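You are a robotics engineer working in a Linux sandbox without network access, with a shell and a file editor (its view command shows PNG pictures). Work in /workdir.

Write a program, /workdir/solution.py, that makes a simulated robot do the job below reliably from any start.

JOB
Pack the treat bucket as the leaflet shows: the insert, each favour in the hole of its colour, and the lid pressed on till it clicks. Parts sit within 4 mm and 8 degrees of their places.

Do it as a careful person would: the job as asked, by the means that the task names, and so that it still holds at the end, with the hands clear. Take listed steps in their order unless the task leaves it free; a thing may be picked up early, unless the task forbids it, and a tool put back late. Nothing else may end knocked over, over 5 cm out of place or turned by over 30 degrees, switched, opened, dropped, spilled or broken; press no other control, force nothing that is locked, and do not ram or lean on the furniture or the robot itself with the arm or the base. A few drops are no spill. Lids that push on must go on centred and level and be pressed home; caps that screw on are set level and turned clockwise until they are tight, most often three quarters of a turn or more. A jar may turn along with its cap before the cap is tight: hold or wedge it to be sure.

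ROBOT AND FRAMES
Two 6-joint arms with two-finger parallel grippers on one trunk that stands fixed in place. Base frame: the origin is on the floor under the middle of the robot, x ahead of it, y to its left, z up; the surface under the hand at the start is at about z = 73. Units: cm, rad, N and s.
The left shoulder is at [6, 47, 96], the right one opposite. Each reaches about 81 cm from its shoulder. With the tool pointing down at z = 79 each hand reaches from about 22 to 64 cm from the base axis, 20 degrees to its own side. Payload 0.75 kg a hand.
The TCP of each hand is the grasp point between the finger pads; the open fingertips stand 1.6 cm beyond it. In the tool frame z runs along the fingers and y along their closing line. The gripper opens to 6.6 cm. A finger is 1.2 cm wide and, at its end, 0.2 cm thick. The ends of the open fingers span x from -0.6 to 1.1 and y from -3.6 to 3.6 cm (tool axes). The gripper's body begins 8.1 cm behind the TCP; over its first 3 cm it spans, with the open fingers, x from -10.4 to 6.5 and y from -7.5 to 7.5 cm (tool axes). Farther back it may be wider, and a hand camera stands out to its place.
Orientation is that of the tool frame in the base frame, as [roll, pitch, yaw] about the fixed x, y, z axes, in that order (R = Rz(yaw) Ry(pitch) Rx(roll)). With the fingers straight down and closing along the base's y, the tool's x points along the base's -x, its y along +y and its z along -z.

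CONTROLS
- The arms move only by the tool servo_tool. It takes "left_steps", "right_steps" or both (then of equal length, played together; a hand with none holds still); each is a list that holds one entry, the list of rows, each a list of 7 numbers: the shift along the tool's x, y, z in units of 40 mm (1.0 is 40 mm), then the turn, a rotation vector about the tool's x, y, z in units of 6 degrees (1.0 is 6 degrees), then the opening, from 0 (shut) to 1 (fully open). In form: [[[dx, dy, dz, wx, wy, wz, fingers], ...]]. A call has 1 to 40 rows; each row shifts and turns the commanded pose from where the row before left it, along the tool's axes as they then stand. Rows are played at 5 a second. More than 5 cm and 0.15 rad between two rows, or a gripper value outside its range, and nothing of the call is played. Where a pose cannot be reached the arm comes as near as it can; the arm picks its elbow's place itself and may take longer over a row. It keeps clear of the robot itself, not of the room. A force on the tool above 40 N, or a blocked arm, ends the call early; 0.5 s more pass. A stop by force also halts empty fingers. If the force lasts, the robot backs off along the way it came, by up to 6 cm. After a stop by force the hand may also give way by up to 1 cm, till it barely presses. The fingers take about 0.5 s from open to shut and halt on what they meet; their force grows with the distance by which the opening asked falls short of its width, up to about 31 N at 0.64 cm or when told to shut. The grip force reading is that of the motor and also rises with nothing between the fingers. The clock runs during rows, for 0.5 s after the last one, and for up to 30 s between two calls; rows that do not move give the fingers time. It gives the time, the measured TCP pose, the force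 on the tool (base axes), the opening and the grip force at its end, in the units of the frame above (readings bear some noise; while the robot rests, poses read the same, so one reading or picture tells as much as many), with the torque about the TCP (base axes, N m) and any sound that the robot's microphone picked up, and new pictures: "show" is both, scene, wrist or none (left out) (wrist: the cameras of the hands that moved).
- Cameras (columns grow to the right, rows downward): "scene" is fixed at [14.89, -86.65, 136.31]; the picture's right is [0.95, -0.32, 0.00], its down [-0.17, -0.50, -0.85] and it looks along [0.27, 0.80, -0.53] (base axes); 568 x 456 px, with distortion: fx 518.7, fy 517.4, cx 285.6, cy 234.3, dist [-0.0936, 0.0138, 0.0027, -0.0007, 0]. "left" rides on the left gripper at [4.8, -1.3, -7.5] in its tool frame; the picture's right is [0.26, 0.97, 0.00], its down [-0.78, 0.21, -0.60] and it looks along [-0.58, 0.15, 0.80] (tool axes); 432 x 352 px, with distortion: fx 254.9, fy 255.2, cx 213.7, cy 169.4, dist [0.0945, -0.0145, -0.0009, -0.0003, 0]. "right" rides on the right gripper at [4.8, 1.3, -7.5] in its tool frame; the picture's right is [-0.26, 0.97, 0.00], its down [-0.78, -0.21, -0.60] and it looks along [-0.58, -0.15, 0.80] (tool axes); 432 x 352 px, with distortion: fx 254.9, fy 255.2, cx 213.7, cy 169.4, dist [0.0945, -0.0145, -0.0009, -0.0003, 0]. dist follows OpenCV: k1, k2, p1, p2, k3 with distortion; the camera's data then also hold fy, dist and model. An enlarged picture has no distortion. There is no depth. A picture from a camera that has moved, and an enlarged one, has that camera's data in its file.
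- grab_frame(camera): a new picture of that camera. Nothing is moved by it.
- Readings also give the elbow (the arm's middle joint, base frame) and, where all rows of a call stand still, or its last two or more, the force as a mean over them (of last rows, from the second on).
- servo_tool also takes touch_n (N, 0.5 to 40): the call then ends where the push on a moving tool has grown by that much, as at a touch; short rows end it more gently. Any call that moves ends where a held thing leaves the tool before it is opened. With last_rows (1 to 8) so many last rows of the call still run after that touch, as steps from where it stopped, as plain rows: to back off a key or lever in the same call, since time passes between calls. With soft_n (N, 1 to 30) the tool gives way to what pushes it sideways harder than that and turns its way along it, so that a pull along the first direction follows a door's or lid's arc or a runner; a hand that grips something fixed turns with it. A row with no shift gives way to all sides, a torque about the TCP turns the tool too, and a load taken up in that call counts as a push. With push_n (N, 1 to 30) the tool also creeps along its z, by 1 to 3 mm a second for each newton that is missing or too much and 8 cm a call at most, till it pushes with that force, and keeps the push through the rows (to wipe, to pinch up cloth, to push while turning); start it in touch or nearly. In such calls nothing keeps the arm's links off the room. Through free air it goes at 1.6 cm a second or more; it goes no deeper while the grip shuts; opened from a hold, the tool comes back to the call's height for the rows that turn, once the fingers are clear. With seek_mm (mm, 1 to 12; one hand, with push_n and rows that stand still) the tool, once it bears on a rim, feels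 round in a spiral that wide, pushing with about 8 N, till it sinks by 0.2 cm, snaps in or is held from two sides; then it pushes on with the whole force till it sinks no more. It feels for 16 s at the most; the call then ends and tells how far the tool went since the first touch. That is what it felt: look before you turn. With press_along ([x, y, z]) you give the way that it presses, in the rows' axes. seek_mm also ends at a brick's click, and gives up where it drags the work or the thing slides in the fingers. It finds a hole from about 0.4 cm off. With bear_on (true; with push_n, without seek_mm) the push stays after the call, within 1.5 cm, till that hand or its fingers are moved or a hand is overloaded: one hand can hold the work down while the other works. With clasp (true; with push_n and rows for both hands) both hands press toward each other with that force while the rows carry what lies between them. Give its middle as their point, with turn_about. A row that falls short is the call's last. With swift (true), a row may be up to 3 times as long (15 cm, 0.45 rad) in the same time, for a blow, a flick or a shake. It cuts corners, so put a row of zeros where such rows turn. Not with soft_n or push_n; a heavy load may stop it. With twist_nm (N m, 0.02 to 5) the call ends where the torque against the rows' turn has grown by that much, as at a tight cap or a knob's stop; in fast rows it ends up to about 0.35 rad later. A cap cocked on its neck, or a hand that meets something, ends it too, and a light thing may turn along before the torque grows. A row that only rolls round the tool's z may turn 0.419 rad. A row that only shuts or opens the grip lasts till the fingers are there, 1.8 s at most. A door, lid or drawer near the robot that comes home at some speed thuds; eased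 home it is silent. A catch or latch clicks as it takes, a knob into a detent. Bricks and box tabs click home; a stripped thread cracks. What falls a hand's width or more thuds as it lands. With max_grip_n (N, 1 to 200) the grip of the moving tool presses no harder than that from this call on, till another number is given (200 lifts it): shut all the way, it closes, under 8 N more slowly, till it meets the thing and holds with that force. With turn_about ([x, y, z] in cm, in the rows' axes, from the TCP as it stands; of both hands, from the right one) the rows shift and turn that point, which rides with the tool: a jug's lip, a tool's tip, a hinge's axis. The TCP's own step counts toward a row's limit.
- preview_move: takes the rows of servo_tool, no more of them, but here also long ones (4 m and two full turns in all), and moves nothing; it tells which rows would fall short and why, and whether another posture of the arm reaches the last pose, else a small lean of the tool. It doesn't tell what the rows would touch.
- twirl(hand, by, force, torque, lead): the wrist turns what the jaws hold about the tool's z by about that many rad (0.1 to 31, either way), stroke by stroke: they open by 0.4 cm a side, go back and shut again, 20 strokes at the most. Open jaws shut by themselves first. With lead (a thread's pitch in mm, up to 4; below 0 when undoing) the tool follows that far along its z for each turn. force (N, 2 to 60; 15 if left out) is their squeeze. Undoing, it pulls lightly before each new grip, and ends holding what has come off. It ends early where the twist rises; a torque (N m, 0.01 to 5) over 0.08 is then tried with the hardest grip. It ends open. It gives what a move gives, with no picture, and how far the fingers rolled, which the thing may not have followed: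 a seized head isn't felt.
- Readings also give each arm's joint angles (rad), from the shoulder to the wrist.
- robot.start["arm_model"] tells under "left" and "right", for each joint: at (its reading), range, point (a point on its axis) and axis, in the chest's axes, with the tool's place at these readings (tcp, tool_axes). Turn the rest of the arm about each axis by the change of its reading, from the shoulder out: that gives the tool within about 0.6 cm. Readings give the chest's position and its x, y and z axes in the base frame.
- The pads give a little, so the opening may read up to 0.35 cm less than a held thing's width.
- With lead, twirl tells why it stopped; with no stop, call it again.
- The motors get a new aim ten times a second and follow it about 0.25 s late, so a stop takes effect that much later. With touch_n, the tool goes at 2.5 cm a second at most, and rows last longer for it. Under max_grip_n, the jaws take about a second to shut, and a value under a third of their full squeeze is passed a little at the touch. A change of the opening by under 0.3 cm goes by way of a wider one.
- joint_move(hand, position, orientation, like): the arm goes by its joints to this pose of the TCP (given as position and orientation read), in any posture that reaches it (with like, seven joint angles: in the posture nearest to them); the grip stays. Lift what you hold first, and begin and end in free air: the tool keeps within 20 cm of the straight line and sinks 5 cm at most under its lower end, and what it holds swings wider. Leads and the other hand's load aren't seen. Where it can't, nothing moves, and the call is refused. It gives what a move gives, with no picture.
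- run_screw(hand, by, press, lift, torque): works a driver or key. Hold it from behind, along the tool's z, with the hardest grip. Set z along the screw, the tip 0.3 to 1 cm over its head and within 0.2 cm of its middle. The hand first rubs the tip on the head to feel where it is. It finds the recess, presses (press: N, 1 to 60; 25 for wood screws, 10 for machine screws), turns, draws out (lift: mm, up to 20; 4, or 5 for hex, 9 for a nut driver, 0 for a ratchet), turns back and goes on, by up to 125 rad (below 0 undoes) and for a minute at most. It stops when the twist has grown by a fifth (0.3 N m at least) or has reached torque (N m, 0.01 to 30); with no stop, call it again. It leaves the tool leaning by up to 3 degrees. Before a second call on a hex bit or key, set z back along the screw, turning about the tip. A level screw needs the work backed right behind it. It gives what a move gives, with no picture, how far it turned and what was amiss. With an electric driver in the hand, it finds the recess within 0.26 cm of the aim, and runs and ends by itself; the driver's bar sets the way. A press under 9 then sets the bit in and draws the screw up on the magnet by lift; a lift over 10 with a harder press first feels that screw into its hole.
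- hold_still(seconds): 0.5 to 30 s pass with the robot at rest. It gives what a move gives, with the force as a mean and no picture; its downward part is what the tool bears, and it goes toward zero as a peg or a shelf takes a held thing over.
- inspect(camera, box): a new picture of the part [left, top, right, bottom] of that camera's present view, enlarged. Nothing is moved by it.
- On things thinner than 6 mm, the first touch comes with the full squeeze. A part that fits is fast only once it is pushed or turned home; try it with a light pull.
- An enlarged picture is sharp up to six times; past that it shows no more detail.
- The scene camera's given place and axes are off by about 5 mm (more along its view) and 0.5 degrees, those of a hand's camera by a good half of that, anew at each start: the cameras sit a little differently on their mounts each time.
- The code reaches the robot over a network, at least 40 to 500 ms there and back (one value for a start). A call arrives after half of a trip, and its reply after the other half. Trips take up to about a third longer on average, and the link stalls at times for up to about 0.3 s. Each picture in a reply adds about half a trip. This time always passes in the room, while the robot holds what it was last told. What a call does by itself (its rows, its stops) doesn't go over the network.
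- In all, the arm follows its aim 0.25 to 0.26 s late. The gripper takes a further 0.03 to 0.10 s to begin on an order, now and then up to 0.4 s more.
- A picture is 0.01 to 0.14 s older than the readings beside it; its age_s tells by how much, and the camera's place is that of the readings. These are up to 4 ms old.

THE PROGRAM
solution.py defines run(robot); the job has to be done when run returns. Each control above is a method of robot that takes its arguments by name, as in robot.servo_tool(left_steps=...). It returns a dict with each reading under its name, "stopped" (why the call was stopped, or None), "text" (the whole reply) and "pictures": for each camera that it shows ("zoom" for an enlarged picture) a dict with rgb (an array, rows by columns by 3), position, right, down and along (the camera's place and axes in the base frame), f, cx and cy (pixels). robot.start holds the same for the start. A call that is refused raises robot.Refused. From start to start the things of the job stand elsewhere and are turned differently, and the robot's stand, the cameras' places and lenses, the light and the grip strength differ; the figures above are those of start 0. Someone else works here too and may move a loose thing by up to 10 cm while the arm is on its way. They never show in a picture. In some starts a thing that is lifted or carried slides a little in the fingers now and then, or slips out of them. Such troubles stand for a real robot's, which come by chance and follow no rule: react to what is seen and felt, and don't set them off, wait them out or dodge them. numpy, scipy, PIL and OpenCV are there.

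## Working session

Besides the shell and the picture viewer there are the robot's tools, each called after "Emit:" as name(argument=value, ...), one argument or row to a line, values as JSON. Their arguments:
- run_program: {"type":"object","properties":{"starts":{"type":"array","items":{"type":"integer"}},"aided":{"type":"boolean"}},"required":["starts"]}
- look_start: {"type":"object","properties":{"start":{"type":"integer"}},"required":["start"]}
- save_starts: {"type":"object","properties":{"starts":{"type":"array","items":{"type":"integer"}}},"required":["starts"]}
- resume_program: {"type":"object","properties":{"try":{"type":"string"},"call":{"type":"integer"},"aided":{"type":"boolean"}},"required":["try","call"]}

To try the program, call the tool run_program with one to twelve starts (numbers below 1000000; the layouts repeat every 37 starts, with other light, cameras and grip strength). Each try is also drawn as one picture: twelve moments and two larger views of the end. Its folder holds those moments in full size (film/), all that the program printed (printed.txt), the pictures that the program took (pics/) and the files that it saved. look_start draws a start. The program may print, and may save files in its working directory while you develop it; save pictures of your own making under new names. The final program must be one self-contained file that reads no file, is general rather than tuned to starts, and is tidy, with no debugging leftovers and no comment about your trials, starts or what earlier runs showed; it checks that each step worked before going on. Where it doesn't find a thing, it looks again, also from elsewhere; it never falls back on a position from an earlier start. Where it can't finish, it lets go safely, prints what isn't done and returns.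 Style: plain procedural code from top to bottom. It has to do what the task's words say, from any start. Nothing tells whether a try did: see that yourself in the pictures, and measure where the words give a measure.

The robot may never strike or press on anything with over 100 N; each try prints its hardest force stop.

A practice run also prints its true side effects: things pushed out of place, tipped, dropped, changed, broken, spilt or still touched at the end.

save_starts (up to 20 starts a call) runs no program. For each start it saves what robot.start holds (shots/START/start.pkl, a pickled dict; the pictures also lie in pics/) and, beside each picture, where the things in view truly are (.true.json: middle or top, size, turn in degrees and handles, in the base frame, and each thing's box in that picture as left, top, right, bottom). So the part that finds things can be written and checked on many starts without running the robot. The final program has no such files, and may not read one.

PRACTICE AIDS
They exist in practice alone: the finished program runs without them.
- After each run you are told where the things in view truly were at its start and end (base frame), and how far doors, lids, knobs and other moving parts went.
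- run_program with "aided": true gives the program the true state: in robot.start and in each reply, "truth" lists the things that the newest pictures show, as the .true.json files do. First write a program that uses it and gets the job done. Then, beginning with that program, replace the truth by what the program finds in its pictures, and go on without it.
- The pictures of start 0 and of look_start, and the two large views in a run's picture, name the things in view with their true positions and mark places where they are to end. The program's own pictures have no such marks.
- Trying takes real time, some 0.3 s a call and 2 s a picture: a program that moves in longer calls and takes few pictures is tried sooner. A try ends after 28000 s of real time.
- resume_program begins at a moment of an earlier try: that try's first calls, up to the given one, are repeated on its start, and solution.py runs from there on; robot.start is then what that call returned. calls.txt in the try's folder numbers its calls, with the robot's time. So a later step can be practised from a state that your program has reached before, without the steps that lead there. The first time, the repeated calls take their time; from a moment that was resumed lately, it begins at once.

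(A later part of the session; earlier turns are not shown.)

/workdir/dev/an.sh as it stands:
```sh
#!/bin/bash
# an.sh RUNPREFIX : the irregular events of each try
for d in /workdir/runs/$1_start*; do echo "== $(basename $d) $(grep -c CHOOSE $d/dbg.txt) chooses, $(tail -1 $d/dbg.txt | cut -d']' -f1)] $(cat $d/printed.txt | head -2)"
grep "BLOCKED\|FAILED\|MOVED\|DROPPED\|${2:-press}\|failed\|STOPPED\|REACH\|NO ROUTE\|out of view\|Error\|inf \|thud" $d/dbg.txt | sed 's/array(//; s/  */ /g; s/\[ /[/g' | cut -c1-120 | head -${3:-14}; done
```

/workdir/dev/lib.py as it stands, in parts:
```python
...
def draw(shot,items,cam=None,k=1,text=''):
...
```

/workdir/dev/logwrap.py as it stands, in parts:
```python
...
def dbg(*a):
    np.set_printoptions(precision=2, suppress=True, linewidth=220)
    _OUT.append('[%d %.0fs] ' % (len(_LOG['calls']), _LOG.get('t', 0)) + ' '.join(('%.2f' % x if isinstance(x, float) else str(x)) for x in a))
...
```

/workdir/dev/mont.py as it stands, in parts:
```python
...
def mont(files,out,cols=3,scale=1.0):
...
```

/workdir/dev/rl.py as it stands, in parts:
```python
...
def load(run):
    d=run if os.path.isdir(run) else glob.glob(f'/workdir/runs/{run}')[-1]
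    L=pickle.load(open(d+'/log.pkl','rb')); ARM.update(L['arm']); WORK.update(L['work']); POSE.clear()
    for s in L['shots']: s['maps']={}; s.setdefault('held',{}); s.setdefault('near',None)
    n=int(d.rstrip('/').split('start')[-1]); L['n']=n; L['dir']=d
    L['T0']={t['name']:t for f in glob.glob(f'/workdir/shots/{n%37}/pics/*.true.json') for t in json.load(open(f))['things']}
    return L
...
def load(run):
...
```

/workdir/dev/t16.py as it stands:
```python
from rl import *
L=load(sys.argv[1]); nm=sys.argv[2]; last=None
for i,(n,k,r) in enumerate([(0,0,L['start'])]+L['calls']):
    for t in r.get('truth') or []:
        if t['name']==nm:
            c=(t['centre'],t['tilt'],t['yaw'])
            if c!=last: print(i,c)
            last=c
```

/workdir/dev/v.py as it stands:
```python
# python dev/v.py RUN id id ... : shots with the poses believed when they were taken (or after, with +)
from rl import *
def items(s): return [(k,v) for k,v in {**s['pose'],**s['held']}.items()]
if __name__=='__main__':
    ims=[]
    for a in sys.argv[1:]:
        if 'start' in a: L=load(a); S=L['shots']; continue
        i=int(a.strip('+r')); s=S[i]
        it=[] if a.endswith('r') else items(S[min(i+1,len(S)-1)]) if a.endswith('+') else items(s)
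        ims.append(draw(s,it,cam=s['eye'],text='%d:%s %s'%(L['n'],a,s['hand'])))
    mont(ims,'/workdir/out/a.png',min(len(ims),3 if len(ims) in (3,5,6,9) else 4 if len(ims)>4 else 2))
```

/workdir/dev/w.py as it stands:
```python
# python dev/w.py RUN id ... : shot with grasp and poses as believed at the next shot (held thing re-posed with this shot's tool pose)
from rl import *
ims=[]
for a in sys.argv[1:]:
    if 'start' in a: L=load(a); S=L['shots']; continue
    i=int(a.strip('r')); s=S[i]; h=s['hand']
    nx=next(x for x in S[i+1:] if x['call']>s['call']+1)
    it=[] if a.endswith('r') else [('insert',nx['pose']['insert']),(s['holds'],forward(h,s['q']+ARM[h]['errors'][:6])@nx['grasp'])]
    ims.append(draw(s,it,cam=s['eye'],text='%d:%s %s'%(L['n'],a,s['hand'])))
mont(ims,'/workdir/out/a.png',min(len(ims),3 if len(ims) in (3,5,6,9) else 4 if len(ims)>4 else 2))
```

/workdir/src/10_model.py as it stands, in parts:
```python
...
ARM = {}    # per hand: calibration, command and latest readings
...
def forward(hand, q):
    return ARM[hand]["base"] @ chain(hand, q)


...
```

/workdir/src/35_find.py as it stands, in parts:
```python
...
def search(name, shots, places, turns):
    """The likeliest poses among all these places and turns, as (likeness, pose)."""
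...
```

```bash
cd /workdir && dev/an.sh 018 "watch\|seek" 12; sed 's/  */ /g; s/\[ /[/g' runs/018_start65/dbg.txt | cut -c1-150 | tail -60
```

```text
== 018_start26 14 chooses, [819 1071s] 
[187 336s] PUT FAILED 1.61
[202 352s] PUT FAILED 1.61
[215 365s] PUT FAILED 1.61
[228 378s] PUT FAILED 1.61
[242 393s] PUT FAILED 1.61
[256 408s] PUT FAILED 1.61
[269 421s] PUT FAILED 1.61
[287 439s] PUT FAILED 1.61
[301 454s] PUT FAILED 1.61
[344 503s] BLOCKED 0 [0.06 0.04 0.21] 91
[677 903s] approach failed [0.22 -0.09 0.41]
[707 938s] PUT FAILED 2.11
== 018_start29 13 chooses, [628 919s] 
== 018_start30 12 chooses, [595 880s] 
[472 719s] approach failed [0.15 -0.05 0.71]
== 018_start32 12 chooses, [625 856s] 
[260 430s] PUT FAILED 2.74
[552 781s] BLOCKED 0 [0.1 0.01 0.02] 146
== 018_start33 14 chooses, [740 989s] 
[226 373s] BLOCKED 0 [-0.1 0.11 -0.06] 67
[251 393s] BLOCKED 0 [-0.07 0.07 -0.08] 76
[279 415s] BLOCKED 0.13 [-0.03 -0.18 -0.03] 85
[303 435s] BLOCKED 0.13 [0.05 -0.09 -0.01] 94
[303 435s] PUT FAILED 3.49
[678 895s] DROPPED lid 2.53 [35.13 -43.11 73.63]
== 018_start34 11 chooses, [576 926s] 
[188 381s] BLOCKED 0 [-0.06 -0. -0.19] 60
[335 590s] PUT FAILED 2.03
== 018_start35 13 chooses, [624 885s] 
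== 018_start37 14 chooses, [652 1001s] 
[357 582s] approach failed [0.15 -0.16 0.46]
== 018_start64 10 chooses, [622 1064s] 
[456 822s] BLOCKED 0 [0.05 -0.05 0.83] 132
[622 1064s] STOPPED stopped in row 8 (right hand): it sank and bears again, or is held from two sides; the commanded pos
[622 1064s] press {'push_n': 26, 'seek_mm': 6} [0.1 -0.08 -0.22] [0.58 -2.05 0.06] snap
== 018_start65 20 chooses, [237 434s] Not packed: insert, crayon box, sweet tube, bubble tube, glow stick, jelly bean box, lid
[83 198s] watch bucket [34, 35] None
[91 209s] watch bucket [38, 39] None
[99 219s] watch bucket [42, 43] None
[107 230s] watch bucket [46, 47] None
[115 243s] watch bucket [50, 51] None
[123 257s] watch bucket [54, 55] None
[131 268s] watch bucket [58, 59] None
[139 281s] watch bucket [62, 63] None
[147 294s] watch bucket [66, 67] None
[155 307s] watch bucket [70, 71] None
[163 318s] watch bucket [74, 75] None
[171 331s] watch bucket [78, 79] None
== 018_start68 19 chooses, [782 1321s] 
[146 356s] watch sweet tube [52, 53] [1.66 0.81 1.69]
[155 375s] REACH right row 24 (row 24: joint 5 at its end (1 is at the shoulder); short by 1.6 cm and 0.052 rad)
[155 375s] PUT FAILED 2.03
[159 379s] watch sweet tube [55, 56] [2.08 0.19 1.32]
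[176 405s] watch sweet tube [59, 60] [2.08 0.18 1.27]
[186 421s] watch sweet tube [62, 63] [2.02 0.18 1.28]
[235 490s] watch sweet tube [70, 71] [2.12 0.11 0.78]
[255 523s] watch sweet tube [74, 75] [2.07 0.11 1.37]
[264 539s] watch sweet tube [77, 78] [2.17 -0.19 1.09]
== 018_start73 13 chooses, [750 1030s] 
[218 378s] BLOCKED 0 [-0.08 -0.07 -0.1 ] 67
[239 396s] BLOCKED 0 [-0.07 -0.07 -0.13] 76
[268 422s] BLOCKED 0.13 [0.22 0.06 -0.1 ] 85
[303 452s] BLOCKED 0.13 [-0.14 0.04 -0.13] 94
[303 452s] PUT FAILED 3.49
[750 1030s] STOPPED stopped in row 8 (right hand): it sank and bears again, or is held from two sides; the commanded pos
[750 1030s] press {'push_n': 26, 'seek_mm': 6} [-0.01 -0.01 -0.38] [0.36 -2.24 -0.76] snap
[171 331s] watch bucket [78, 79] None
[171 331s] locate lid None None 0.00
[171 331s] locate sweet tube [31.15 0.64 75.31] [0.03 -1. 0.03] 0.38
[173 333s] sight right insert [80] [0.29 -0.13 0.02] [0.01 0.01 3.31] [0.08]
[173 333s] CHOOSE insert 10.59 right False (array([49.55, -23.31, 73.9 ]), 55)
[176 338s] sight right insert [81] [0.01 -0. 0.01] [0.01 0.05 -0.1 ] [1.]
[179 341s] locate bucket [20.65 -17.65 73.86] [0. 0. 1.] 0.35
[179 341s] watch bucket [82, 83] None
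[179 341s] locate lid None None 0.00
[179 341s] locate sweet tube [31.03 4.36 74.85] [0.03 -1. 0. ] 0.36
[181 344s] sight right insert [84] [-0.02 0.02 -0. ] [-0. -0. 0.99] [0.04]
[181 344s] CHOOSE insert 10.59 right False (array([49.55, -23.31, 73.9 ]), 55)
[184 351s] sight right insert [85] [-0.02 -0. -0.04] [0.03 0.04 0.11] [0.99]
[187 356s] locate bucket [20.86 -18.57 73.88] [-0. 0. 1.] 0.32
[187 356s] watch bucket [86, 87] None
[187 356s] locate lid None None 0.00
[187 356s] locate sweet tube [30.95 4.26 75.19] [0.04 -1. -0.01] 0.37
[189 359s] sight right insert [88] [-0.01 0.01 -0. ] [-0. -0. 0.37] [0.04]
[189 359s] CHOOSE insert 10.59 right False (array([49.55, -23.31, 73.9 ]), 55)
[192 366s] sight right insert [89] [0.01 0. 0.08] [0.07 0. 0.05] [1.]
[195 369s] locate bucket [21.05 -17.78 73.84] [-0.01 -0.01 1. ] 0.35
[195 369s] watch bucket [90, 91] None
[195 369s] locate lid None None 0.00
[195 369s] locate sweet tube [31.39 -9.94 75.41] [-0.02 1. 0.04] 0.38
[197 372s] sight right insert [92] [-0.18 0.11 -0. ] [0. 0.01 -1.12] [0.08]
[197 372s] CHOOSE insert 10.56 right False (array([49.55, -23.31, 73.9 ]), 55)
[200 377s] sight right insert [93] [-0.03 -0.05 -0.05] [-0.19 0.06 0.03] [1.01]
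[203 380s] locate bucket [20.9 -19.2 73.89] [-0. 0. 1.] 0.33
[203 380s] watch bucket [94, 95] None
[203 380s] locate lid None None 0.00
[203 380s] locate sweet tube [30.96 4.4 75.18] [0.04 -1. 0.02] 0.39
[205 384s] sight right insert [96] [0.31 -0.13 0.02] [0.02 0.01 3.73] [0.11]
[205 384s] CHOOSE insert 10.57 right False (array([49.55, -23.31, 73.9 ]), 55)
[208 389s] sight right insert [97] [0.04 0.11 0.02] [0.2 0. -0.03] [1.]
[211 391s] locate bucket [20.79 -18.74 73.93] [-0.01 -0. 1. ] 0.31
[211 391s] watch bucket [98, 99] None
[211 391s] locate lid None None 0.00
[211 391s] locate sweet tube [31.39 -10.85 75.28] [-0.02 1. 0.03] 0.38
[213 394s] sight right insert [100] [0. -0. 0.] [-0. -0. -0.] [0.01]
[213 394s] CHOOSE insert 10.60 right False (array([49.55, -23.31, 73.9 ]), 55)
[216 399s] sight right insert [101] [-0.02 -0.1 -0.03] [-0.23 -0.03 -0.08] [1.]
[219 402s] locate bucket [20.58 -20. 73.95] [-0. -0. 1.] 0.29
[219 402s] watch bucket [102, 103] None
[219 402s] locate lid None None 0.00
[219 402s] locate sweet tube [31.17 3.55 74.66] [0.01 -1. 0.02] 0.42
[221 405s] sight right insert [104] [0. 0. 0.] [0. 0. -0.] [0.01]
[221 405s] CHOOSE insert 10.59 right False (array([49.55, -23.31, 73.9 ]), 55)
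[224 412s] sight right insert [105] [0.06 0.01 0.06] [0.15 -0.13 0.01] [1.]
[227 417s] locate bucket [20.69 -17.72 74.01] [-0. -0.01 1. ] 0.35
[227 417s] watch bucket [106, 107] None
[227 417s] locate lid None None 0.00
[227 417s] locate sweet tube [31.07 3.84 74.59] [0.01 -1. 0.02] 0.46
[229 420s] sight right insert [108] [0. 0. 0.] [0. 0. 0.] [0.01]
[229 420s] CHOOSE insert 10.57 right False (array([49.55, -23.31, 73.9 ]), 55)
[232 427s] sight right insert [109] [-0.03 0.05 -0.03] [0.06 0.14 0.03] [1.]
[235 431s] locate bucket [20.55 -19.35 73.88] [0. -0. 1.] 0.32
[235 431s] watch bucket [110, 111] None
[235 431s] locate lid None None 0.00
[235 431s] locate sweet tube [30.88 4. 74.97] [0.04 -1. 0.02] 0.41
[237 434s] sight right insert [112] [0. -0. 0.] [-0. -0. -0.] [0.01]
```

```bash
cd /workdir && grep -v calib runs/018_start65/dbg.txt | sed 's/  */ /g; s/\[ /[/g' | cut -c1-150 | sed -n '15,42p'; OMP_NUM_THREADS=1 python dev/v.py 018_start65 32 33 34 35 36 40
```

```text
[48 128s] locate insert [35.06 22.75 73.96] [0. 0. 1.] 0.99
[61 149s] locate holder [51.25 13.44 73.89] [0. 0.01 1. ] 0.81
[61 149s] locate bucket [34.49 -13.75 74.21] [-0.01 0.03 1. ] 0.95
[61 149s] locate lid [44.02 -43.33 73.91] [0.02 0.01 1. ] 0.77
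[61 149s] locate crayon box [37.58 4.32 73.92] [-0.01 0.01 1. ] 0.71
[61 149s] locate sweet tube [30.8 1.57 74.06] [0. -0. 1.] 0.69
[61 149s] locate bubble tube [51.55 1.7 74.09] [-0. 0. 1.] 0.62
[61 149s] locate glow stick [51.23 19.3 73.86] [-0. -0. 1.] 0.75
[61 149s] locate jelly bean box [51.33 7.5 74.01] [0.02 0.01 1. ] 0.66
[64 164s] sight left crayon box [26] [-0.08 0.01 0.07] [0.32 0.25 0.69] [1.01]
[66 167s] sight left sweet tube [27] [0.02 0.1 0.22] [-0.98 0.07 0. ] [1.]
[68 170s] sight left bubble tube [28] [-0. 0.07 0.15] [-0.38 0.13 0. ] [0.98]
[70 173s] sight left glow stick [29] [-0.1 -0.03 0.23] [-0.62 0.14 0. ] [0.92]
[72 175s] sight left jelly bean box [30] [0.11 0.15 0.01] [0.14 -0.85 -1.03] [0.94]
[75 182s] sight right lid [31] [0.1 0.18 -0.34] [0.54 -0.94 0. ] [0.86]
[77 185s] sight right bucket [32] [-0.11 0.51 -0.37] [2.28 0.86 0. ] [0.97]
[77 185s] CHOOSE insert 10.58 right False (array([49.55, -23.31, 73.9 ]), 55)
[80 194s] sight right insert [33] [0.01 -0.03 -0.06] [0.01 -0.12 0.05] [0.97]
[83 198s] locate bucket [20.8 -18.51 73.88] [-0. 0.01 1. ] 0.32
[83 198s] watch bucket [34, 35] None
[83 198s] locate lid None None 0.00
[83 198s] locate sweet tube [31.31 -8.69 75.34] [-0.02 1. 0.03] 0.36
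[85 201s] sight right insert [36] [0.19 -0.21 0. ] [0.01 0.02 3.35] [0.08]
[85 201s] CHOOSE insert 10.57 right False (array([49.55, -23.31, 73.9 ]), 55)
[88 206s] sight right insert [37] [-0.04 0.08 0.09] [0.02 0.17 -0.07] [1.]
[91 209s] locate bucket [20.78 -18.54 73.88] [-0. 0. 1.] 0.34
[91 209s] watch bucket [38, 39] None
[91 209s] locate lid None None 0.00
```

View /workdir/out/a.png

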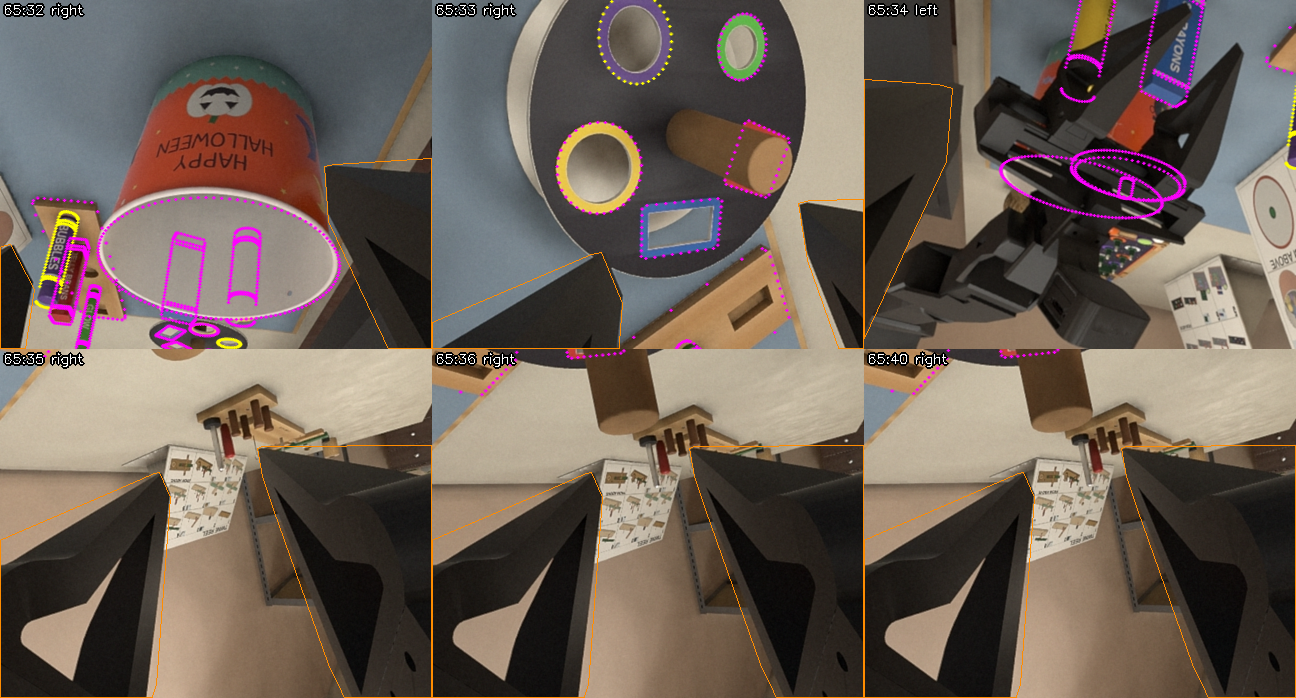

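```bash
cd /workdir && cat > dev/r.sh <<'E'
#!/bin/bash
# r.sh RUN from to [exclude pattern] : log lines between two calls
grep -v "calib\|${4:-locate\|creep\|align}" /workdir/runs/$1/dbg.txt | awk -F'[][ ]' -v a=$2 -v b=$3 '$2>=a && $2<=b' | sed 's/array(//; s/  */ /g; s/\[ /[/g; s/ [0-9]*s\]/]/' | cut -c1-135
E
chmod +x dev/r.sh; echo "-- 26"; dev/r.sh 018_start26 155 203 locate; dev/r.sh 018_start26 301 320; dev/r.sh 018_start26 665 712; echo "-- 32"; dev/r.sh 018_start32 240 268; echo "-- 34"; dev/r.sh 018_start34 320 345;  echo "-- 33"; dev/r.sh 018_start33 660 700
```

```text
-- 26
[158] sight right insert [47] [-0.14 -0.08 -0.04] [0.07 -0.87 -0.12] [0.98]
[158] at its place insert [0.07 -0.02 -0.04] [0.03 -0.49 -0.29]
[158] CHOOSE crayon box 7.14 left False ([30.66, 0.56, 73.9 ]), 35)
[162] sight left crayon box [48] [-0.11 -0.06 0.01] [0.09 0.12 0.16] [1.01]
[167] sight left crayon box [51] [0.26 0.03 -0.01] [-0.06 -0.38 5.85] [0.61]
[174] gripped crayon box 1.61 [-0.15 -0.03 -0.14 -0. -0. -0.01]
[180] load crayon box [54] [0.05 0.11 -1.32] [0.38 0.66 5.29] 0.79
[182] creep [0.05 -0.04 0.46] [-0.22 0.06 0.05] 0.60 [-0.7 1.9 1.3]
[183] creep [0.04 0.01 0.31] [-0.1 0.1 0.08] 0.60 [0.4 -1. 2.7]
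[184] creep [0.06 0.05 0.05] [-0.09 0.1 0.2 ] 0.60 [0.5 -0.9 2.7]
[185] creep [-0. 0.08 -0.29] [0.1 0.27 0.24] 0.60 [-1.1 1. 2.7]
[186] creep [0.06 0.05 -0.5 ] [0.04 0.18 0.31] 0.60 [-0.2 0.6 3.1]
[187] creep [0.09 0.02 -0.81] [0.05 0.17 0.26] 0.60 [0.7 0.2 3.1]
[187] landed [0.09 0.02 -0.81] [0.05 0.17 0.26]
[187] PUT FAILED 1.61
[192] load crayon box [57] [0.03 -0.01 -0.54] [-0.11 -0.05 0.48] 0.92
[197] creep [0.02 -0.09 0.59] [-0.27 -0.21 0.21] 0.52 [1.3 -2. 2.6]
[198] creep [0.01 -0.1 0.47] [-0.27 -0.21 0.21] 0.39 [0.4 -1.3 2.3]
[199] creep [0.01 -0.1 0.19] [-0.33 -0.21 0.17] 0.60 [1.1 -1.3 2.3]
[200] creep [-0.04 0.03 -0.2 ] [-0.21 -0.23 0.12] 0.60 [0.3 -1.6 3.1]
[201] creep [-0.06 0.13 -0.67] [-0.21 -0.23 0.19] 0.60 [0.1 -1.2 2.9]
[202] creep [-0.11 0.2 -1.15] [-0.32 -0.23 0.15] 0.60 [0.7 -1.4 3.3]
[202] landed [-0.11 0.2 -1.15] [-0.32 -0.23 0.15]
[202] PUT FAILED 1.61
[301] landed [-0.05 -0.08 -0.84] [-0.09 -0. -0.07]
[301] PUT FAILED 1.61
[304] CHOOSE crayon box 0.90 right True ([39.65, -11.93, 75. ]), -5)
[308] sight right crayon box [79] [0.32 -0.45 0.42] [-0.14 0.76 -6.85] [0.99]
[313] sight right crayon box [82] [-0.09 -0.14 0.56] [0.13 -1.14 -0.23] [0.8]
[318] gripped crayon box 3.50 [-0.08 -0.12 -0.08 -0. -0. 0. ]
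[665] sight left jelly bean box [161] [0.09 -0.02 -0.1 ] [-0.04 0.17 0.05] [0.99]
[670] sight left jelly bean box [164] [0.01 0.21 0.03] [1.26 -0.06 0.38] [0.77]
[677] approach failed [0.22 -0.09 0.41]
[677] CHOOSE jelly bean box 5.99 left False ([29.93, -1.62, 73.9 ]), 15)
[680] sight left jelly bean box [165] [0. -0.18 -0.04] [-1.38 0.1 -0.93] [1.]
[685] sight left jelly bean box [168] [0.33 0.1 -0.02] [0.76 -1.7 1.8 ] [0.96]
[693] gripped jelly bean box 2.11 [0.12 0.05 0.13 0. 0. 0. ]
[699] load jelly bean box [171] [-0.11 0.06 -0.4 ] [-1.63 3.24 4.31] 0.77
[707] landed [0.28 -0.12 -0.6 ] [0.09 -0.32 1.12]
[707] PUT FAILED 2.11
[712] load jelly bean box [174] [-0.06 0.1 0.06] [0.14 0.44 0.1 ] 0.78
-- 32
[242] sight right sweet tube [69] [-0.01 -0.06 -0.02] [0.11 -0.18 -0. ] [0.99]
[247] sight right sweet tube [72] [0. -0.01 -0.06] [-0.19 0.07 0. ] [0.95]
[251] gripped sweet tube 2.74 [0.15 -0.01 0.3 -0. 0. 0. ]
[260] aim insert [77] [0.02 -0.02 -0.03] [-0.42 0.1 -0.02] 0.79 [0.07 0.07 0.08]
[260] load sweet tube [75, 76] [0.05 -0.13 -1.25] [-0.31 0.57 0.01] 0.90
[260] PUT FAILED 2.74
[268] aim insert [82] [0.05 -0.07 -0.05] [-0.37 0.08 0.09] 0.77 [0.07 0.07 0.09]
[268] load sweet tube [80, 81] [-0.01 0. 0. ] [0.04 -0.01 0. ] 0.93
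-- 34
[320] sight left bubble tube [93] [-0. 0.02 0. ] [0.19 -0. 0. ] [0.91]
[325] gripped bubble tube 2.05 [-0.02 0.08 -0.04 -0. 0. 0.01]
[335] aim insert [98] [0.13 0.3 0.06] [0.15 0.43 -0.02] 0.96 [0.07 0.07 0.08]
[335] load bubble tube [96, 97] [0.11 -0.25 -1.53] [-0. -0.74 -0.01] 0.85
[335] PUT FAILED 2.03
[343] aim insert [103] [0.05 -0.02 0. ] [-0.01 0.19 -0.07] 0.95 [0.07 0.07 0.09]
[343] load bubble tube [101, 102] [-0.02 0. -0.01] [-0.08 0.01 -0. ] 0.86
[345] load bubble tube [104] [0.02 0.11 0.14] [-0.15 1.11 0. ] 0.80
[345] aim insert [104] [-0.07 -0. 0.05] [-0.23 -0.21 0.18] 0.96 [0.07 0.08 0.08]
-- 33
[662] landed [0.02 -0.03 -0.14] [-0.08 -0.09 0.15]
[666] sight right jelly bean box [176] [0.09 -0.03 -0.01] [0.42 0.21 0.1 ] [0.98]
[666] at its place jelly bean box [0.12 0. -0.01] [0.34 0.11 0.36]
[666] CHOOSE lid 1.81 right True ([28.57, -17.85, 87.6 ]), 0)
[669] sight right lid [177] [-0.02 -0.02 0.03] [-0.43 0.61 -0. ] [0.86]
[674] sight right lid [180] [0.1 -0.04 0.13] [-0.2 0.03 0. ] [0.75]
[678] gripped lid 2.53 [0.14 -0.07 0.19 0. 0. 0. ]
[678] DROPPED lid 2.53 [35.13 -43.11 73.63]
[678] CHOOSE lid 2.42 right True ([28.57, -17.85, 87.6 ]), 0)
[681] sight right lid [181] [-0.48 0.14 -0. ] [-0.02 -0.01 -0. ] [0.07]
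[683] sight right lid [182] [0.37 -0.52 0.13] [-0.09 -0.42 -0. ] [0.06]
[685] sight right lid [183] [-0.2 0.4 -0.01] [-0.02 -0.03 0. ] [0.03]
```

```bash
cd /workdir && export OMP_NUM_THREADS=1; python dev/w.py 018_start26 54 57 171 >/dev/null 2>&1; python - <<'E'
import sys; sys.path.insert(0,'/workdir/dev')
from rl import *
ims=[]
L=load('018_start26'); S=L['shots']
for i in (51,54,57,171):
    s=S[i]; nx=next(x for x in S[i+1:] if x['call']>s['call']+1); h=s['hand']
    it=[(s['holds'],forward(h,s['q']+ARM[h]['errors'][:6])@nx['grasp'])] if s['holds'] else [('crayon box',s['pose']['crayon box'])]
    ims.append(draw(s,it,cam=s['eye'],text='26:%d'%i))
L=load('018_start33'); S=L['shots']
for i in (180,181): s=S[i]; ims.append(draw(s,[('lid',s['pose']['lid'])],cam=s['eye'],text='33:%d'%i))
mont(ims,'/workdir/out/a.png',3)
E
python dev/t16.py 018_start26 "crayon box" | head -24; python dev/t16.py 018_start33 "bucket lid" | head -12
```

```text
0 ([64.9, 19.4, 79.1], 0, 126.0)
174 ([65.0, 19.6, 79.1], 0, 131.0)
175 ([65.0, 19.7, 81.4], 1, 131.0)
176 ([30.4, 0.7, 95.6], 2, 90.0)
179 ([30.4, 0.5, 82.0], 2, 90.0)
181 ([30.4, 0.4, 81.2], 3, 85.0)
182 ([30.4, 0.4, 80.8], 3, 85.0)
183 ([30.4, 0.5, 80.7], 3, 85.0)
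184 ([30.4, 0.5, 80.4], 3, 85.0)
185 ([30.4, 0.5, 80.1], 3, 85.0)
186 ([30.4, 0.5, 79.9], 3, 85.0)
187 ([30.5, 0.5, 79.6], 3, 85.0)
188 ([28.4, -15.6, 97.1], 4, 100.0)
191 ([28.2, -15.9, 83.1], 3, 99.0)
193 ([28.5, -15.9, 82.3], 2, 99.0)
194 ([28.6, -16.1, 81.8], 3, 99.0)
195 ([28.7, -16.0, 81.6], 3, 99.0)
196 ([28.5, -16.0, 81.5], 2, 99.0)
197 ([28.5, -16.1, 81.5], 3, 99.0)
198 ([28.5, -16.1, 81.4], 3, 99.0)
199 ([28.5, -16.1, 81.2], 3, 99.0)
200 ([28.4, -16.0, 80.8], 3, 99.0)
201 ([28.4, -15.9, 80.3], 3, 99.0)
202 ([28.4, -15.8, 79.8], 3, 99.0)
0 ([34.0, -42.9, 75.8], 0, -106.0)
153 ([34.0, -42.9, 75.7], 0, -106.0)
154 ([34.0, -42.9, 75.8], 0, -106.0)
225 ([34.0, -42.9, 75.7], 0, -106.0)
227 ([34.0, -42.9, 75.8], 0, -106.0)
250 ([34.0, -42.9, 75.7], 0, -106.0)
252 ([34.0, -42.9, 75.8], 0, -106.0)
278 ([34.0, -42.9, 75.7], 0, -106.0)
280 ([34.0, -42.9, 75.8], 0, -106.0)
302 ([34.0, -42.9, 75.7], 0, -106.0)
304 ([34.0, -42.9, 75.8], 0, -106.0)
340 ([34.0, -42.9, 75.7], 0, -106.0)
```

View /workdir/out/a.png

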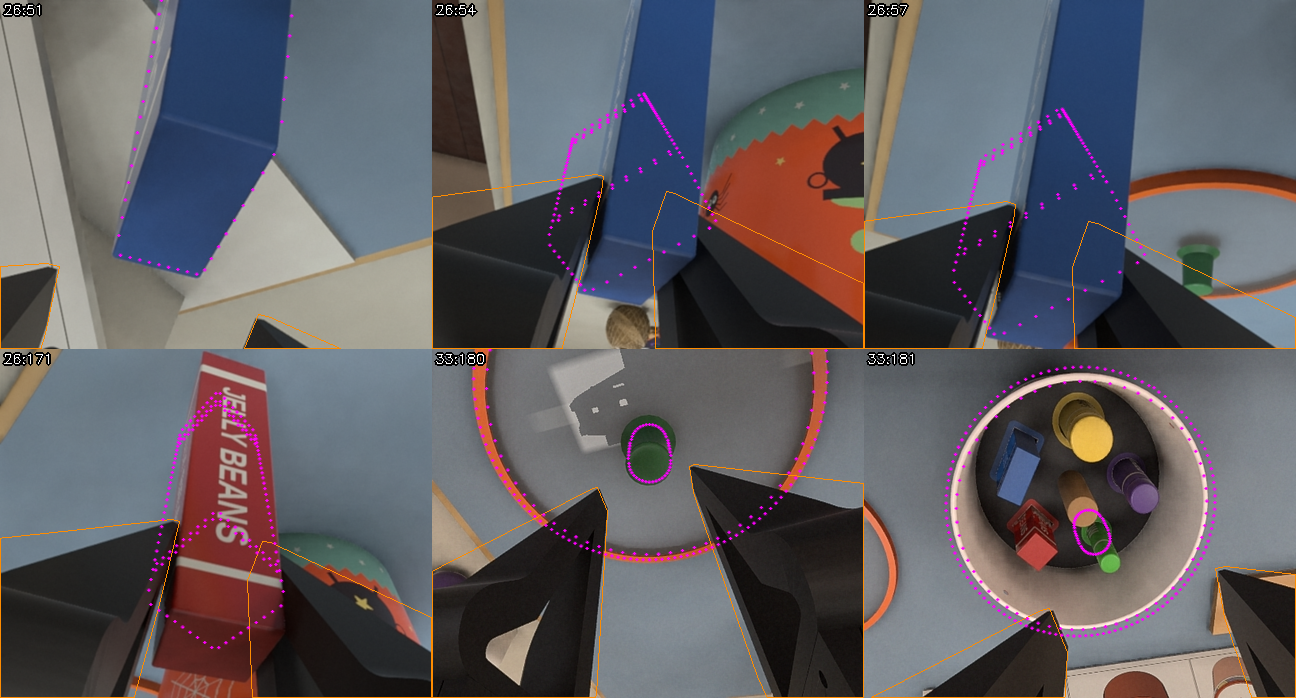

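```bash
cd /workdir && dev/r.sh 018_start64 445 458 locate; dev/r.sh 018_start26 334 345 locate | tail -7; cat > dev/t30.py <<'E'
# how each creep ended, and the worst stall in free air
import re,glob,sys,numpy as np
np.set_printoptions(precision=2,suppress=True,linewidth=200)
ends=[];stalls=[]
for d in sorted(sum((glob.glob('/workdir/runs/'+p) for p in sys.argv[1:]),[])):
    seq=[]
    for l in open(d+'/dbg.txt'):
        m=re.search(r'creep \[([^\]]+)\] \[([^\]]+)\] (\S+) \[([^\]]+)\]',l)
        if m: seq.append((float(m[1].split()[2]),float(m[3]),float(m[4].split()[2]))); continue
        if seq:
            a=np.array(seq); free=np.flatnonzero(a[:,1]==0.6)
            if len(free):
                for i in range(free[-1]):
                    if a[i,1]!=0.6: stalls.append((a[i,1],a[i,2]-a[[j for j in free if j<i] or [i],2].min(),a[i,0]))
            if a[-1,1]!=0.6: ends.append((a[-1,1],a[-1,2]-(a[free,2].min() if len(free) else a[0,2]),a[-1,0],'landed' in l))
            seq=[]
s=np.array(stalls); e=np.array(ends); e=e[e[:,3]>0]
print(len(s),'stalls: slack',np.percentile(s[:,0],[0,0.5,1,5,25]),'force',np.percentile(s[:,1],[75,95,99,99.5,100]))
print(len(e),'landings: slack',np.percentile(e[:,0],[0,5,25,50,75,100]),'force',np.percentile(e[:,1],[0,1,5,25,50,75,100]),'z',np.percentile(e[:,2],[0,1,5,50,95,99,100]))
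print(e[e[:,1]<3]); print(s[(s[:,1]>3.5)|(s[:,0]<0.08)])
E
python dev/t30.py '015_*' '017_*' '018_*'
```

```text
[447] aim insert [130, 131] [0.12 -0.12 -0.09] [0.3 0.18 -0.13] 1.00 [0.07 0.06 0.05]
[448] align [-0.11 0.17 1.03] [-0.28 -0.35 0.3 ]
[449] align [0.03 0.05 1.17] [0.07 -0.46 -0.23]
[450] creep [0.12 -0.2 1.05] [0.3 -0.98 0.07] 0.60 [10.6 -14.9 0.9]
[451] creep [-0.04 0.02 0.8 ] [-0.05 -0.66 0.07] 0.60 [6.4 -9.5 -1.1]
[452] creep [-0.02 0.05 0.81] [0. -0.56 0.07] 0.44 [0.4 -1.6 -1.3]
[453] creep [0.02 0.01 0.83] [0. -0.69 0.07] 0.27 [5.6 -9.6 1. ]
[454] creep [0.02 0.01 0.83] [0.1 -0.74 0.13] 0.13 [4.5 -6.7 1. ]
[455] creep [0.05 -0.05 0.83] [0.15 -0.9 0.07] -0.02 [4.6 -7.1 1.2]
[456] BLOCKED 0 [0.05 -0.05 0.83] 132
[338] creep [0.11 0.12 0.52] [0.25 0.12 0.22] 0.61 [-2.3 -1.4 2.1]
[339] creep [0.15 0.13 0.49] [0.25 0.01 0.21] 0.49 [-0.6 -0.6 3.1]
[340] creep [0.19 0.16 0.31] [0.24 0.01 0.2 ] 0.60 [-0.5 0.4 3.5]
[341] creep [0.07 0.05 0.21] [0.19 0.2 -0.2 ] 0.60 [9. 8.3 9. ]
[342] creep [0.06 0.04 0.21] [0.19 0.2 -0.32] 0.45 [7.6 7.4 8.4]
[343] creep [0.06 0.04 0.21] [0.19 0.09 -0.33] 0.30 [7. 6.5 10.2]
[344] BLOCKED 0 [0.06 0.04 0.21] 91
593 stalls: slack [0.06 0.12 0.15 0.29 0.45] force [1.6  2.94 4.41 4.6  5.7 ]
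295 landings: slack [-0.13  0.07  0.25  0.36  0.4   0.5 ] force [ 3.4  4.1  4.5  5.4  6.8  8.7 15.9] z [-0.6  -0.27 -0.2  -0.04  0.1   0.2   0.45]
[]
[[ 0.5   4.1  -0.65]
 [ 0.52  4.    0.26]
 [ 0.39  4.1   0.24]
 [ 0.54  3.6  -0.5 ]
 [ 0.06  1.7  -0.65]
 [ 0.34  3.9  -0.01]
 [ 0.38  3.7   1.  ]
 [ 0.53  4.2   0.52]
 [ 0.15  3.9   0.59]
 [ 0.38  4.1  -0.19]
 [ 0.47  4.5   0.63]
 [ 0.51  4.4   0.45]
 [ 0.46  3.9   0.21]
 [ 0.47  4.6  -0.31]
 [ 0.34  4.5  -0.33]
 [ 0.33  4.6   0.86]
 [ 0.13  5.7   0.81]
 [ 0.43  4.1   0.42]
 [ 0.46  3.6   0.34]
 [ 0.48  3.9   0.26]
 [ 0.17  5.    0.87]
 [ 0.47  4.    1.08]]
```

```bash
cd /workdir && grep "CHOOSE\|FAILED\|REACH\|at its\|failed" runs/018_start68/dbg.txt | sed 's/array(//; s/  */ /g; s/\[ /[/g; s/ [0-9]*s\]/]/' | cut -c1-110; dev/r.sh 018_start68 125 170 | grep -v watch; cat dev/t15.py | head -20
```

```text
[79] CHOOSE insert 8.22 left False ([32.49, 0.38, 73.9 ]), 0)
[113] CHOOSE insert 0.08 right True ([41.88, -13.6 , 74.8 ]), 0)
[135] CHOOSE insert 15.06 right False ([32.54, -29.62, 73.9 ]), 45)
[155] REACH right row 24 (row 24: joint 5 at its end (1 is at the shoulder); short by 1.6 cm and 0.052 rad)
[155] PUT FAILED 2.03
[170] CHOOSE insert 0.01 right True ([41.88, -13.6 , 74.8 ]), 0)
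[213] at its place insert [-0.07 0.05 0.04] [-0.09 -0.36 0.28]
[213] CHOOSE crayon box 5.67 left False ([28.37, -3.75, 73.9 ]), 5)
[248] CHOOSE crayon box 1.46 right True ([41.94, -18.18, 75.07]), -5)
[305] at its place crayon box [-0.1 0.11 -0.08] [0.24 -0.74 -0.04]
[305] CHOOSE sweet tube 1.92 right True ([37.55, -15.01, 75.12]), 0)
[326] CHOOSE sweet tube 26.16 left False ([36.65, 8.58, 75.35]), -120)
[362] CHOOSE sweet tube 15.53 left False ([29.53, 1.92, 73.9 ]), 90)
[392] CHOOSE sweet tube 1.69 right True ([37.55, -15.01, 75.12]), 0)
[452] at its place sweet tube [0.03 0.01 0.14] [0.14 0.52 -0.03]
[452] CHOOSE bubble tube 7.02 left False ([27.7 , -7.43, 73.9 ]), 35)
[481] CHOOSE bubble tube 1.57 right True ([39.15, -9.83, 75.03]), 0)
[537] at its place bubble tube [-0.06 -0.12 0.1 ] [0.09 -0.17 -0.15]
[537] CHOOSE glow stick 5.60 left False ([31.89, -1.72, 73.9 ]), 5)
[577] CHOOSE glow stick 0.71 right True ([44.58, -9.76, 75.04]), 5)
[637] at its place glow stick [0.01 -0. 0.17] [0.01 -0.3 0.13]
[637] CHOOSE jelly bean box 6.75 left False ([29.17, -4.45, 73.9 ]), 30)
[673] CHOOSE jelly bean box 1.53 right True ([46.28, -14.94, 75.01]), 0)
[727] at its place jelly bean box [0.05 -0.1 0.05] [0.37 0.04 -0.22]
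[727] CHOOSE lid 1.78 right True ([41.88, -13.6 , 87.6 ]), 0)
[735] CHOOSE lid 1.79 right True ([41.88, -13.6 , 87.6 ]), 0)
[751] CHOOSE lid 1.79 right True ([41.88, -13.6 , 87.6 ]), 0)
[131] sight left insert [46] [0.09 0.03 0.16] [0.45 -0.15 -0.06] [0.99]
[133] sight left insert [46, 47] [-0.02 -0.16 -0.12] [-0.12 -0.33 -0.18] [0.99]
[135] sight left insert [46, 47, 48] [-0. 0.11 0.08] [0.06 0.2 0.05] [0.93]
[135] CHOOSE insert 15.06 right False ([32.54, -29.62, 73.9 ]), 45)
[139] sight right insert [49] [-0.04 -0.01 -0. ] [-0.6 -0.74 0.23] [0.95]
[141] sight right insert [49, 50] [0.05 0.07 -0.07] [0.18 0.56 0.03] [0.93]
[143] sight right insert [49, 50, 51] [0.04 -0.02 0.08] [0.41 -0.02 -0.19] [0.95]
[148] sight right insert [54] [0.07 0.04 -0.02] [-0.38 0.63 -0.28] [0.98]
[153] gripped insert 2.03 [0.04 -0.05 0.08 -0. 0. 0. ]
[155] REACH right row 24 (row 24: joint 5 at its end (1 is at the shoulder); short by 1.6 cm and 0.052 rad)
[155] PUT FAILED 2.03
[161] load insert [57] [-0.01 0.04 -0.02] [0.21 -0. 0.01] 0.95
[167] landed [-0.07 0.04 0.11] [-0.34 0.08 -0.25]
[170] CHOOSE insert 0.01 right True ([41.88, -13.6 , 74.8 ]), 0)
from rl import *
L=load(sys.argv[1]); a,b=int(sys.argv[2]),int(sys.argv[3]); h=sys.argv[4]
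for i in range(a,b):
    n,k,r=L['calls'][i]
    if h+'_position' not in r: print(i,n); continue
    q=unchain(h,read_pose(r,h)); T=forward(h,q+ARM[h]['errors'][:6])
    print(i,n,{x:(len(v[0]) if 'steps' in x else v) for x,v in k.items() if x not in('position','orientation','like')},T[:3,3],q,'str %.1f ease %.1f'%(stretch(h,T),ease(h,T)),np.array(r[h+'_wrist_force']),r[h+'_grip_width'],r['stopped'])
```

```bash
cd /workdir && export OMP_NUM_THREADS=1; python dev/t16.py 018_start68 "card insert" | head -24; echo; python dev/t16.py 018_start68 "sweet tube" | head -8; dev/r.sh 018_start68 112 131; dev/r.sh 018_start68 305 326 | cut -c1-110; dev/r.sh 018_start68 727 756 | cut -c1-110; python dev/v.py 018_start68 41 42 43 44 45 46
```

```text
0 ([38.1, 16.1, 79.9], 0, 126.0)
91 ([38.2, 16.2, 79.9], 0, 126.0)
92 ([38.1, 16.2, 82.3], 0, 126.0)
93 ([32.0, 0.5, 96.6], 1, 150.0)
96 ([33.2, 0.2, 83.0], 21, 153.0)
98 ([32.4, 0.5, 82.5], 3, 150.0)
99 ([32.0, 0.1, 81.9], 9, 153.0)
100 ([32.3, -0.4, 81.5], 15, 156.0)
101 ([32.4, -0.4, 81.5], 16, 156.0)
102 ([32.4, -0.3, 81.5], 16, 156.0)
103 ([32.5, -0.3, 81.5], 16, 156.0)
105 ([32.6, 0.0, 81.5], 16, 158.0)
106 ([32.7, 0.1, 81.5], 16, 158.0)
107 ([33.0, 0.5, 81.5], 16, 163.0)
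108 ([33.1, 0.5, 81.5], 16, 163.0)
110 ([33.2, 0.5, 81.5], 16, 163.0)
111 ([33.2, 0.6, 81.6], 16, 163.0)
112 ([33.3, 0.5, 81.5], 16, 164.0)
113 ([33.3, 0.5, 81.5], 16, 165.0)
114 ([33.3, 0.3, 81.5], 16, 165.0)
115 ([33.3, -0.1, 81.5], 15, 165.0)
153 ([33.3, 0.0, 81.5], 15, 165.0)
154 ([33.2, -0.1, 84.0], 15, 165.0)
155 ([33.4, -17.8, 114.6], 17, 162.0)

0 ([36.3, 1.0, 79.3], 0, -85.0)
96 ([43.1, -0.3, 75.4], 90, -101.0)
98 ([43.1, -0.2, 75.3], 90, -101.0)
99 ([43.1, -0.3, 75.3], 90, -101.0)
100 ([43.2, -0.3, 75.3], 90, -101.0)
102 ([43.3, -0.3, 75.3], 90, -101.0)
104 ([43.4, -0.3, 75.3], 90, -101.0)
105 ([43.4, -0.2, 75.3], 90, -101.0)
[113] CHOOSE insert 0.08 right True ([41.88, -13.6 , 74.8 ]), 0)
[117] sight right insert [40] [0.4 -0.82 0.14] [-0.15 0.21 3.23] [0.14]
[119] sight right insert [41] [0.65 -0.88 0.12] [-0.21 0.29 3.98] [0.17]
[121] sight right insert [42] [-0.2 -0.49 0.03] [0.2 0.1 8.19] [0.18]
[131] sight left insert [46] [0.09 0.03 0.16] [0.45 -0.15 -0.06] [0.99]
[305] sight right crayon box [85] [-0.07 0.03 -0.1 ] [0.14 -0.85 0.28] [0.91]
[305] at its place crayon box [-0.1 0.11 -0.08] [0.24 -0.74 -0.04]
[305] CHOOSE sweet tube 1.92 right True ([37.55, -15.01, 75.12]), 0)
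[308] sight right sweet tube [86] [-0.32 0.17 -0.03] [0.25 -0.01 -0. ] [0.12]
[310] sight right sweet tube [87] [0.21 0.69 0.03] [-0.19 0.02 -0. ] [0.09]
[312] sight right sweet tube [88] [0.34 -0.24 0. ] [-0.02 -0.04 -0. ] [0.03]
[322] sight left sweet tube [92] [0.16 0.19 0.13] [-0.01 -0.06 -0. ] [0.99 0.58]
[324] sight left sweet tube [92, 93] [-0. -0.27 -0.39] [-0.81 -1.18 -0. ] [0.95 0.54]
[326] sight left sweet tube [92, 93, 94] [0. 0.01 0.03] [0.05 0.09 0. ] [0.94 0.57]
[326] CHOOSE sweet tube 26.16 left False ([36.65, 8.58, 75.35]), -120)
[727] sight right jelly bean box [185] [-0.01 -0.06 0.01] [0.36 0.09 0.16] [0.89]
[727] at its place jelly bean box [0.05 -0.1 0.05] [0.37 0.04 -0.22]
[727] CHOOSE lid 1.78 right True ([41.88, -13.6 , 87.6 ]), 0)
[730] sight right lid [186] [-0.05 -0.04 0.01] [-0.47 1.11 0. ] [0.86]
[735] sight right lid [189] [0.11 0.02 0. ] [0. -0.01 -0. ] [0.02]
[735] CHOOSE lid 1.79 right True ([41.88, -13.6 , 87.6 ]), 0)
[738] sight right lid [190] [0.42 0.07 0.01] [0.01 -0.03 0. ] [0.01]
[740] sight right lid [191] [-0.12 0.49 0.01] [0.01 0.01 0. ] [0.02]
[742] sight right lid [192] [0.07 0.43 0.02] [0.01 -0. 0. ] [0.02]
[751] sight right lid [196] [-0.01 0.05 -0.09] [-0.31 -0.6 -0. ] [0.87]
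[751] CHOOSE lid 1.79 right True ([41.88, -13.6 , 87.6 ]), 0)
[754] sight right lid [197] [0.07 -0.07 -0.07] [-0.04 -0.01 0. ] [0.84]
```

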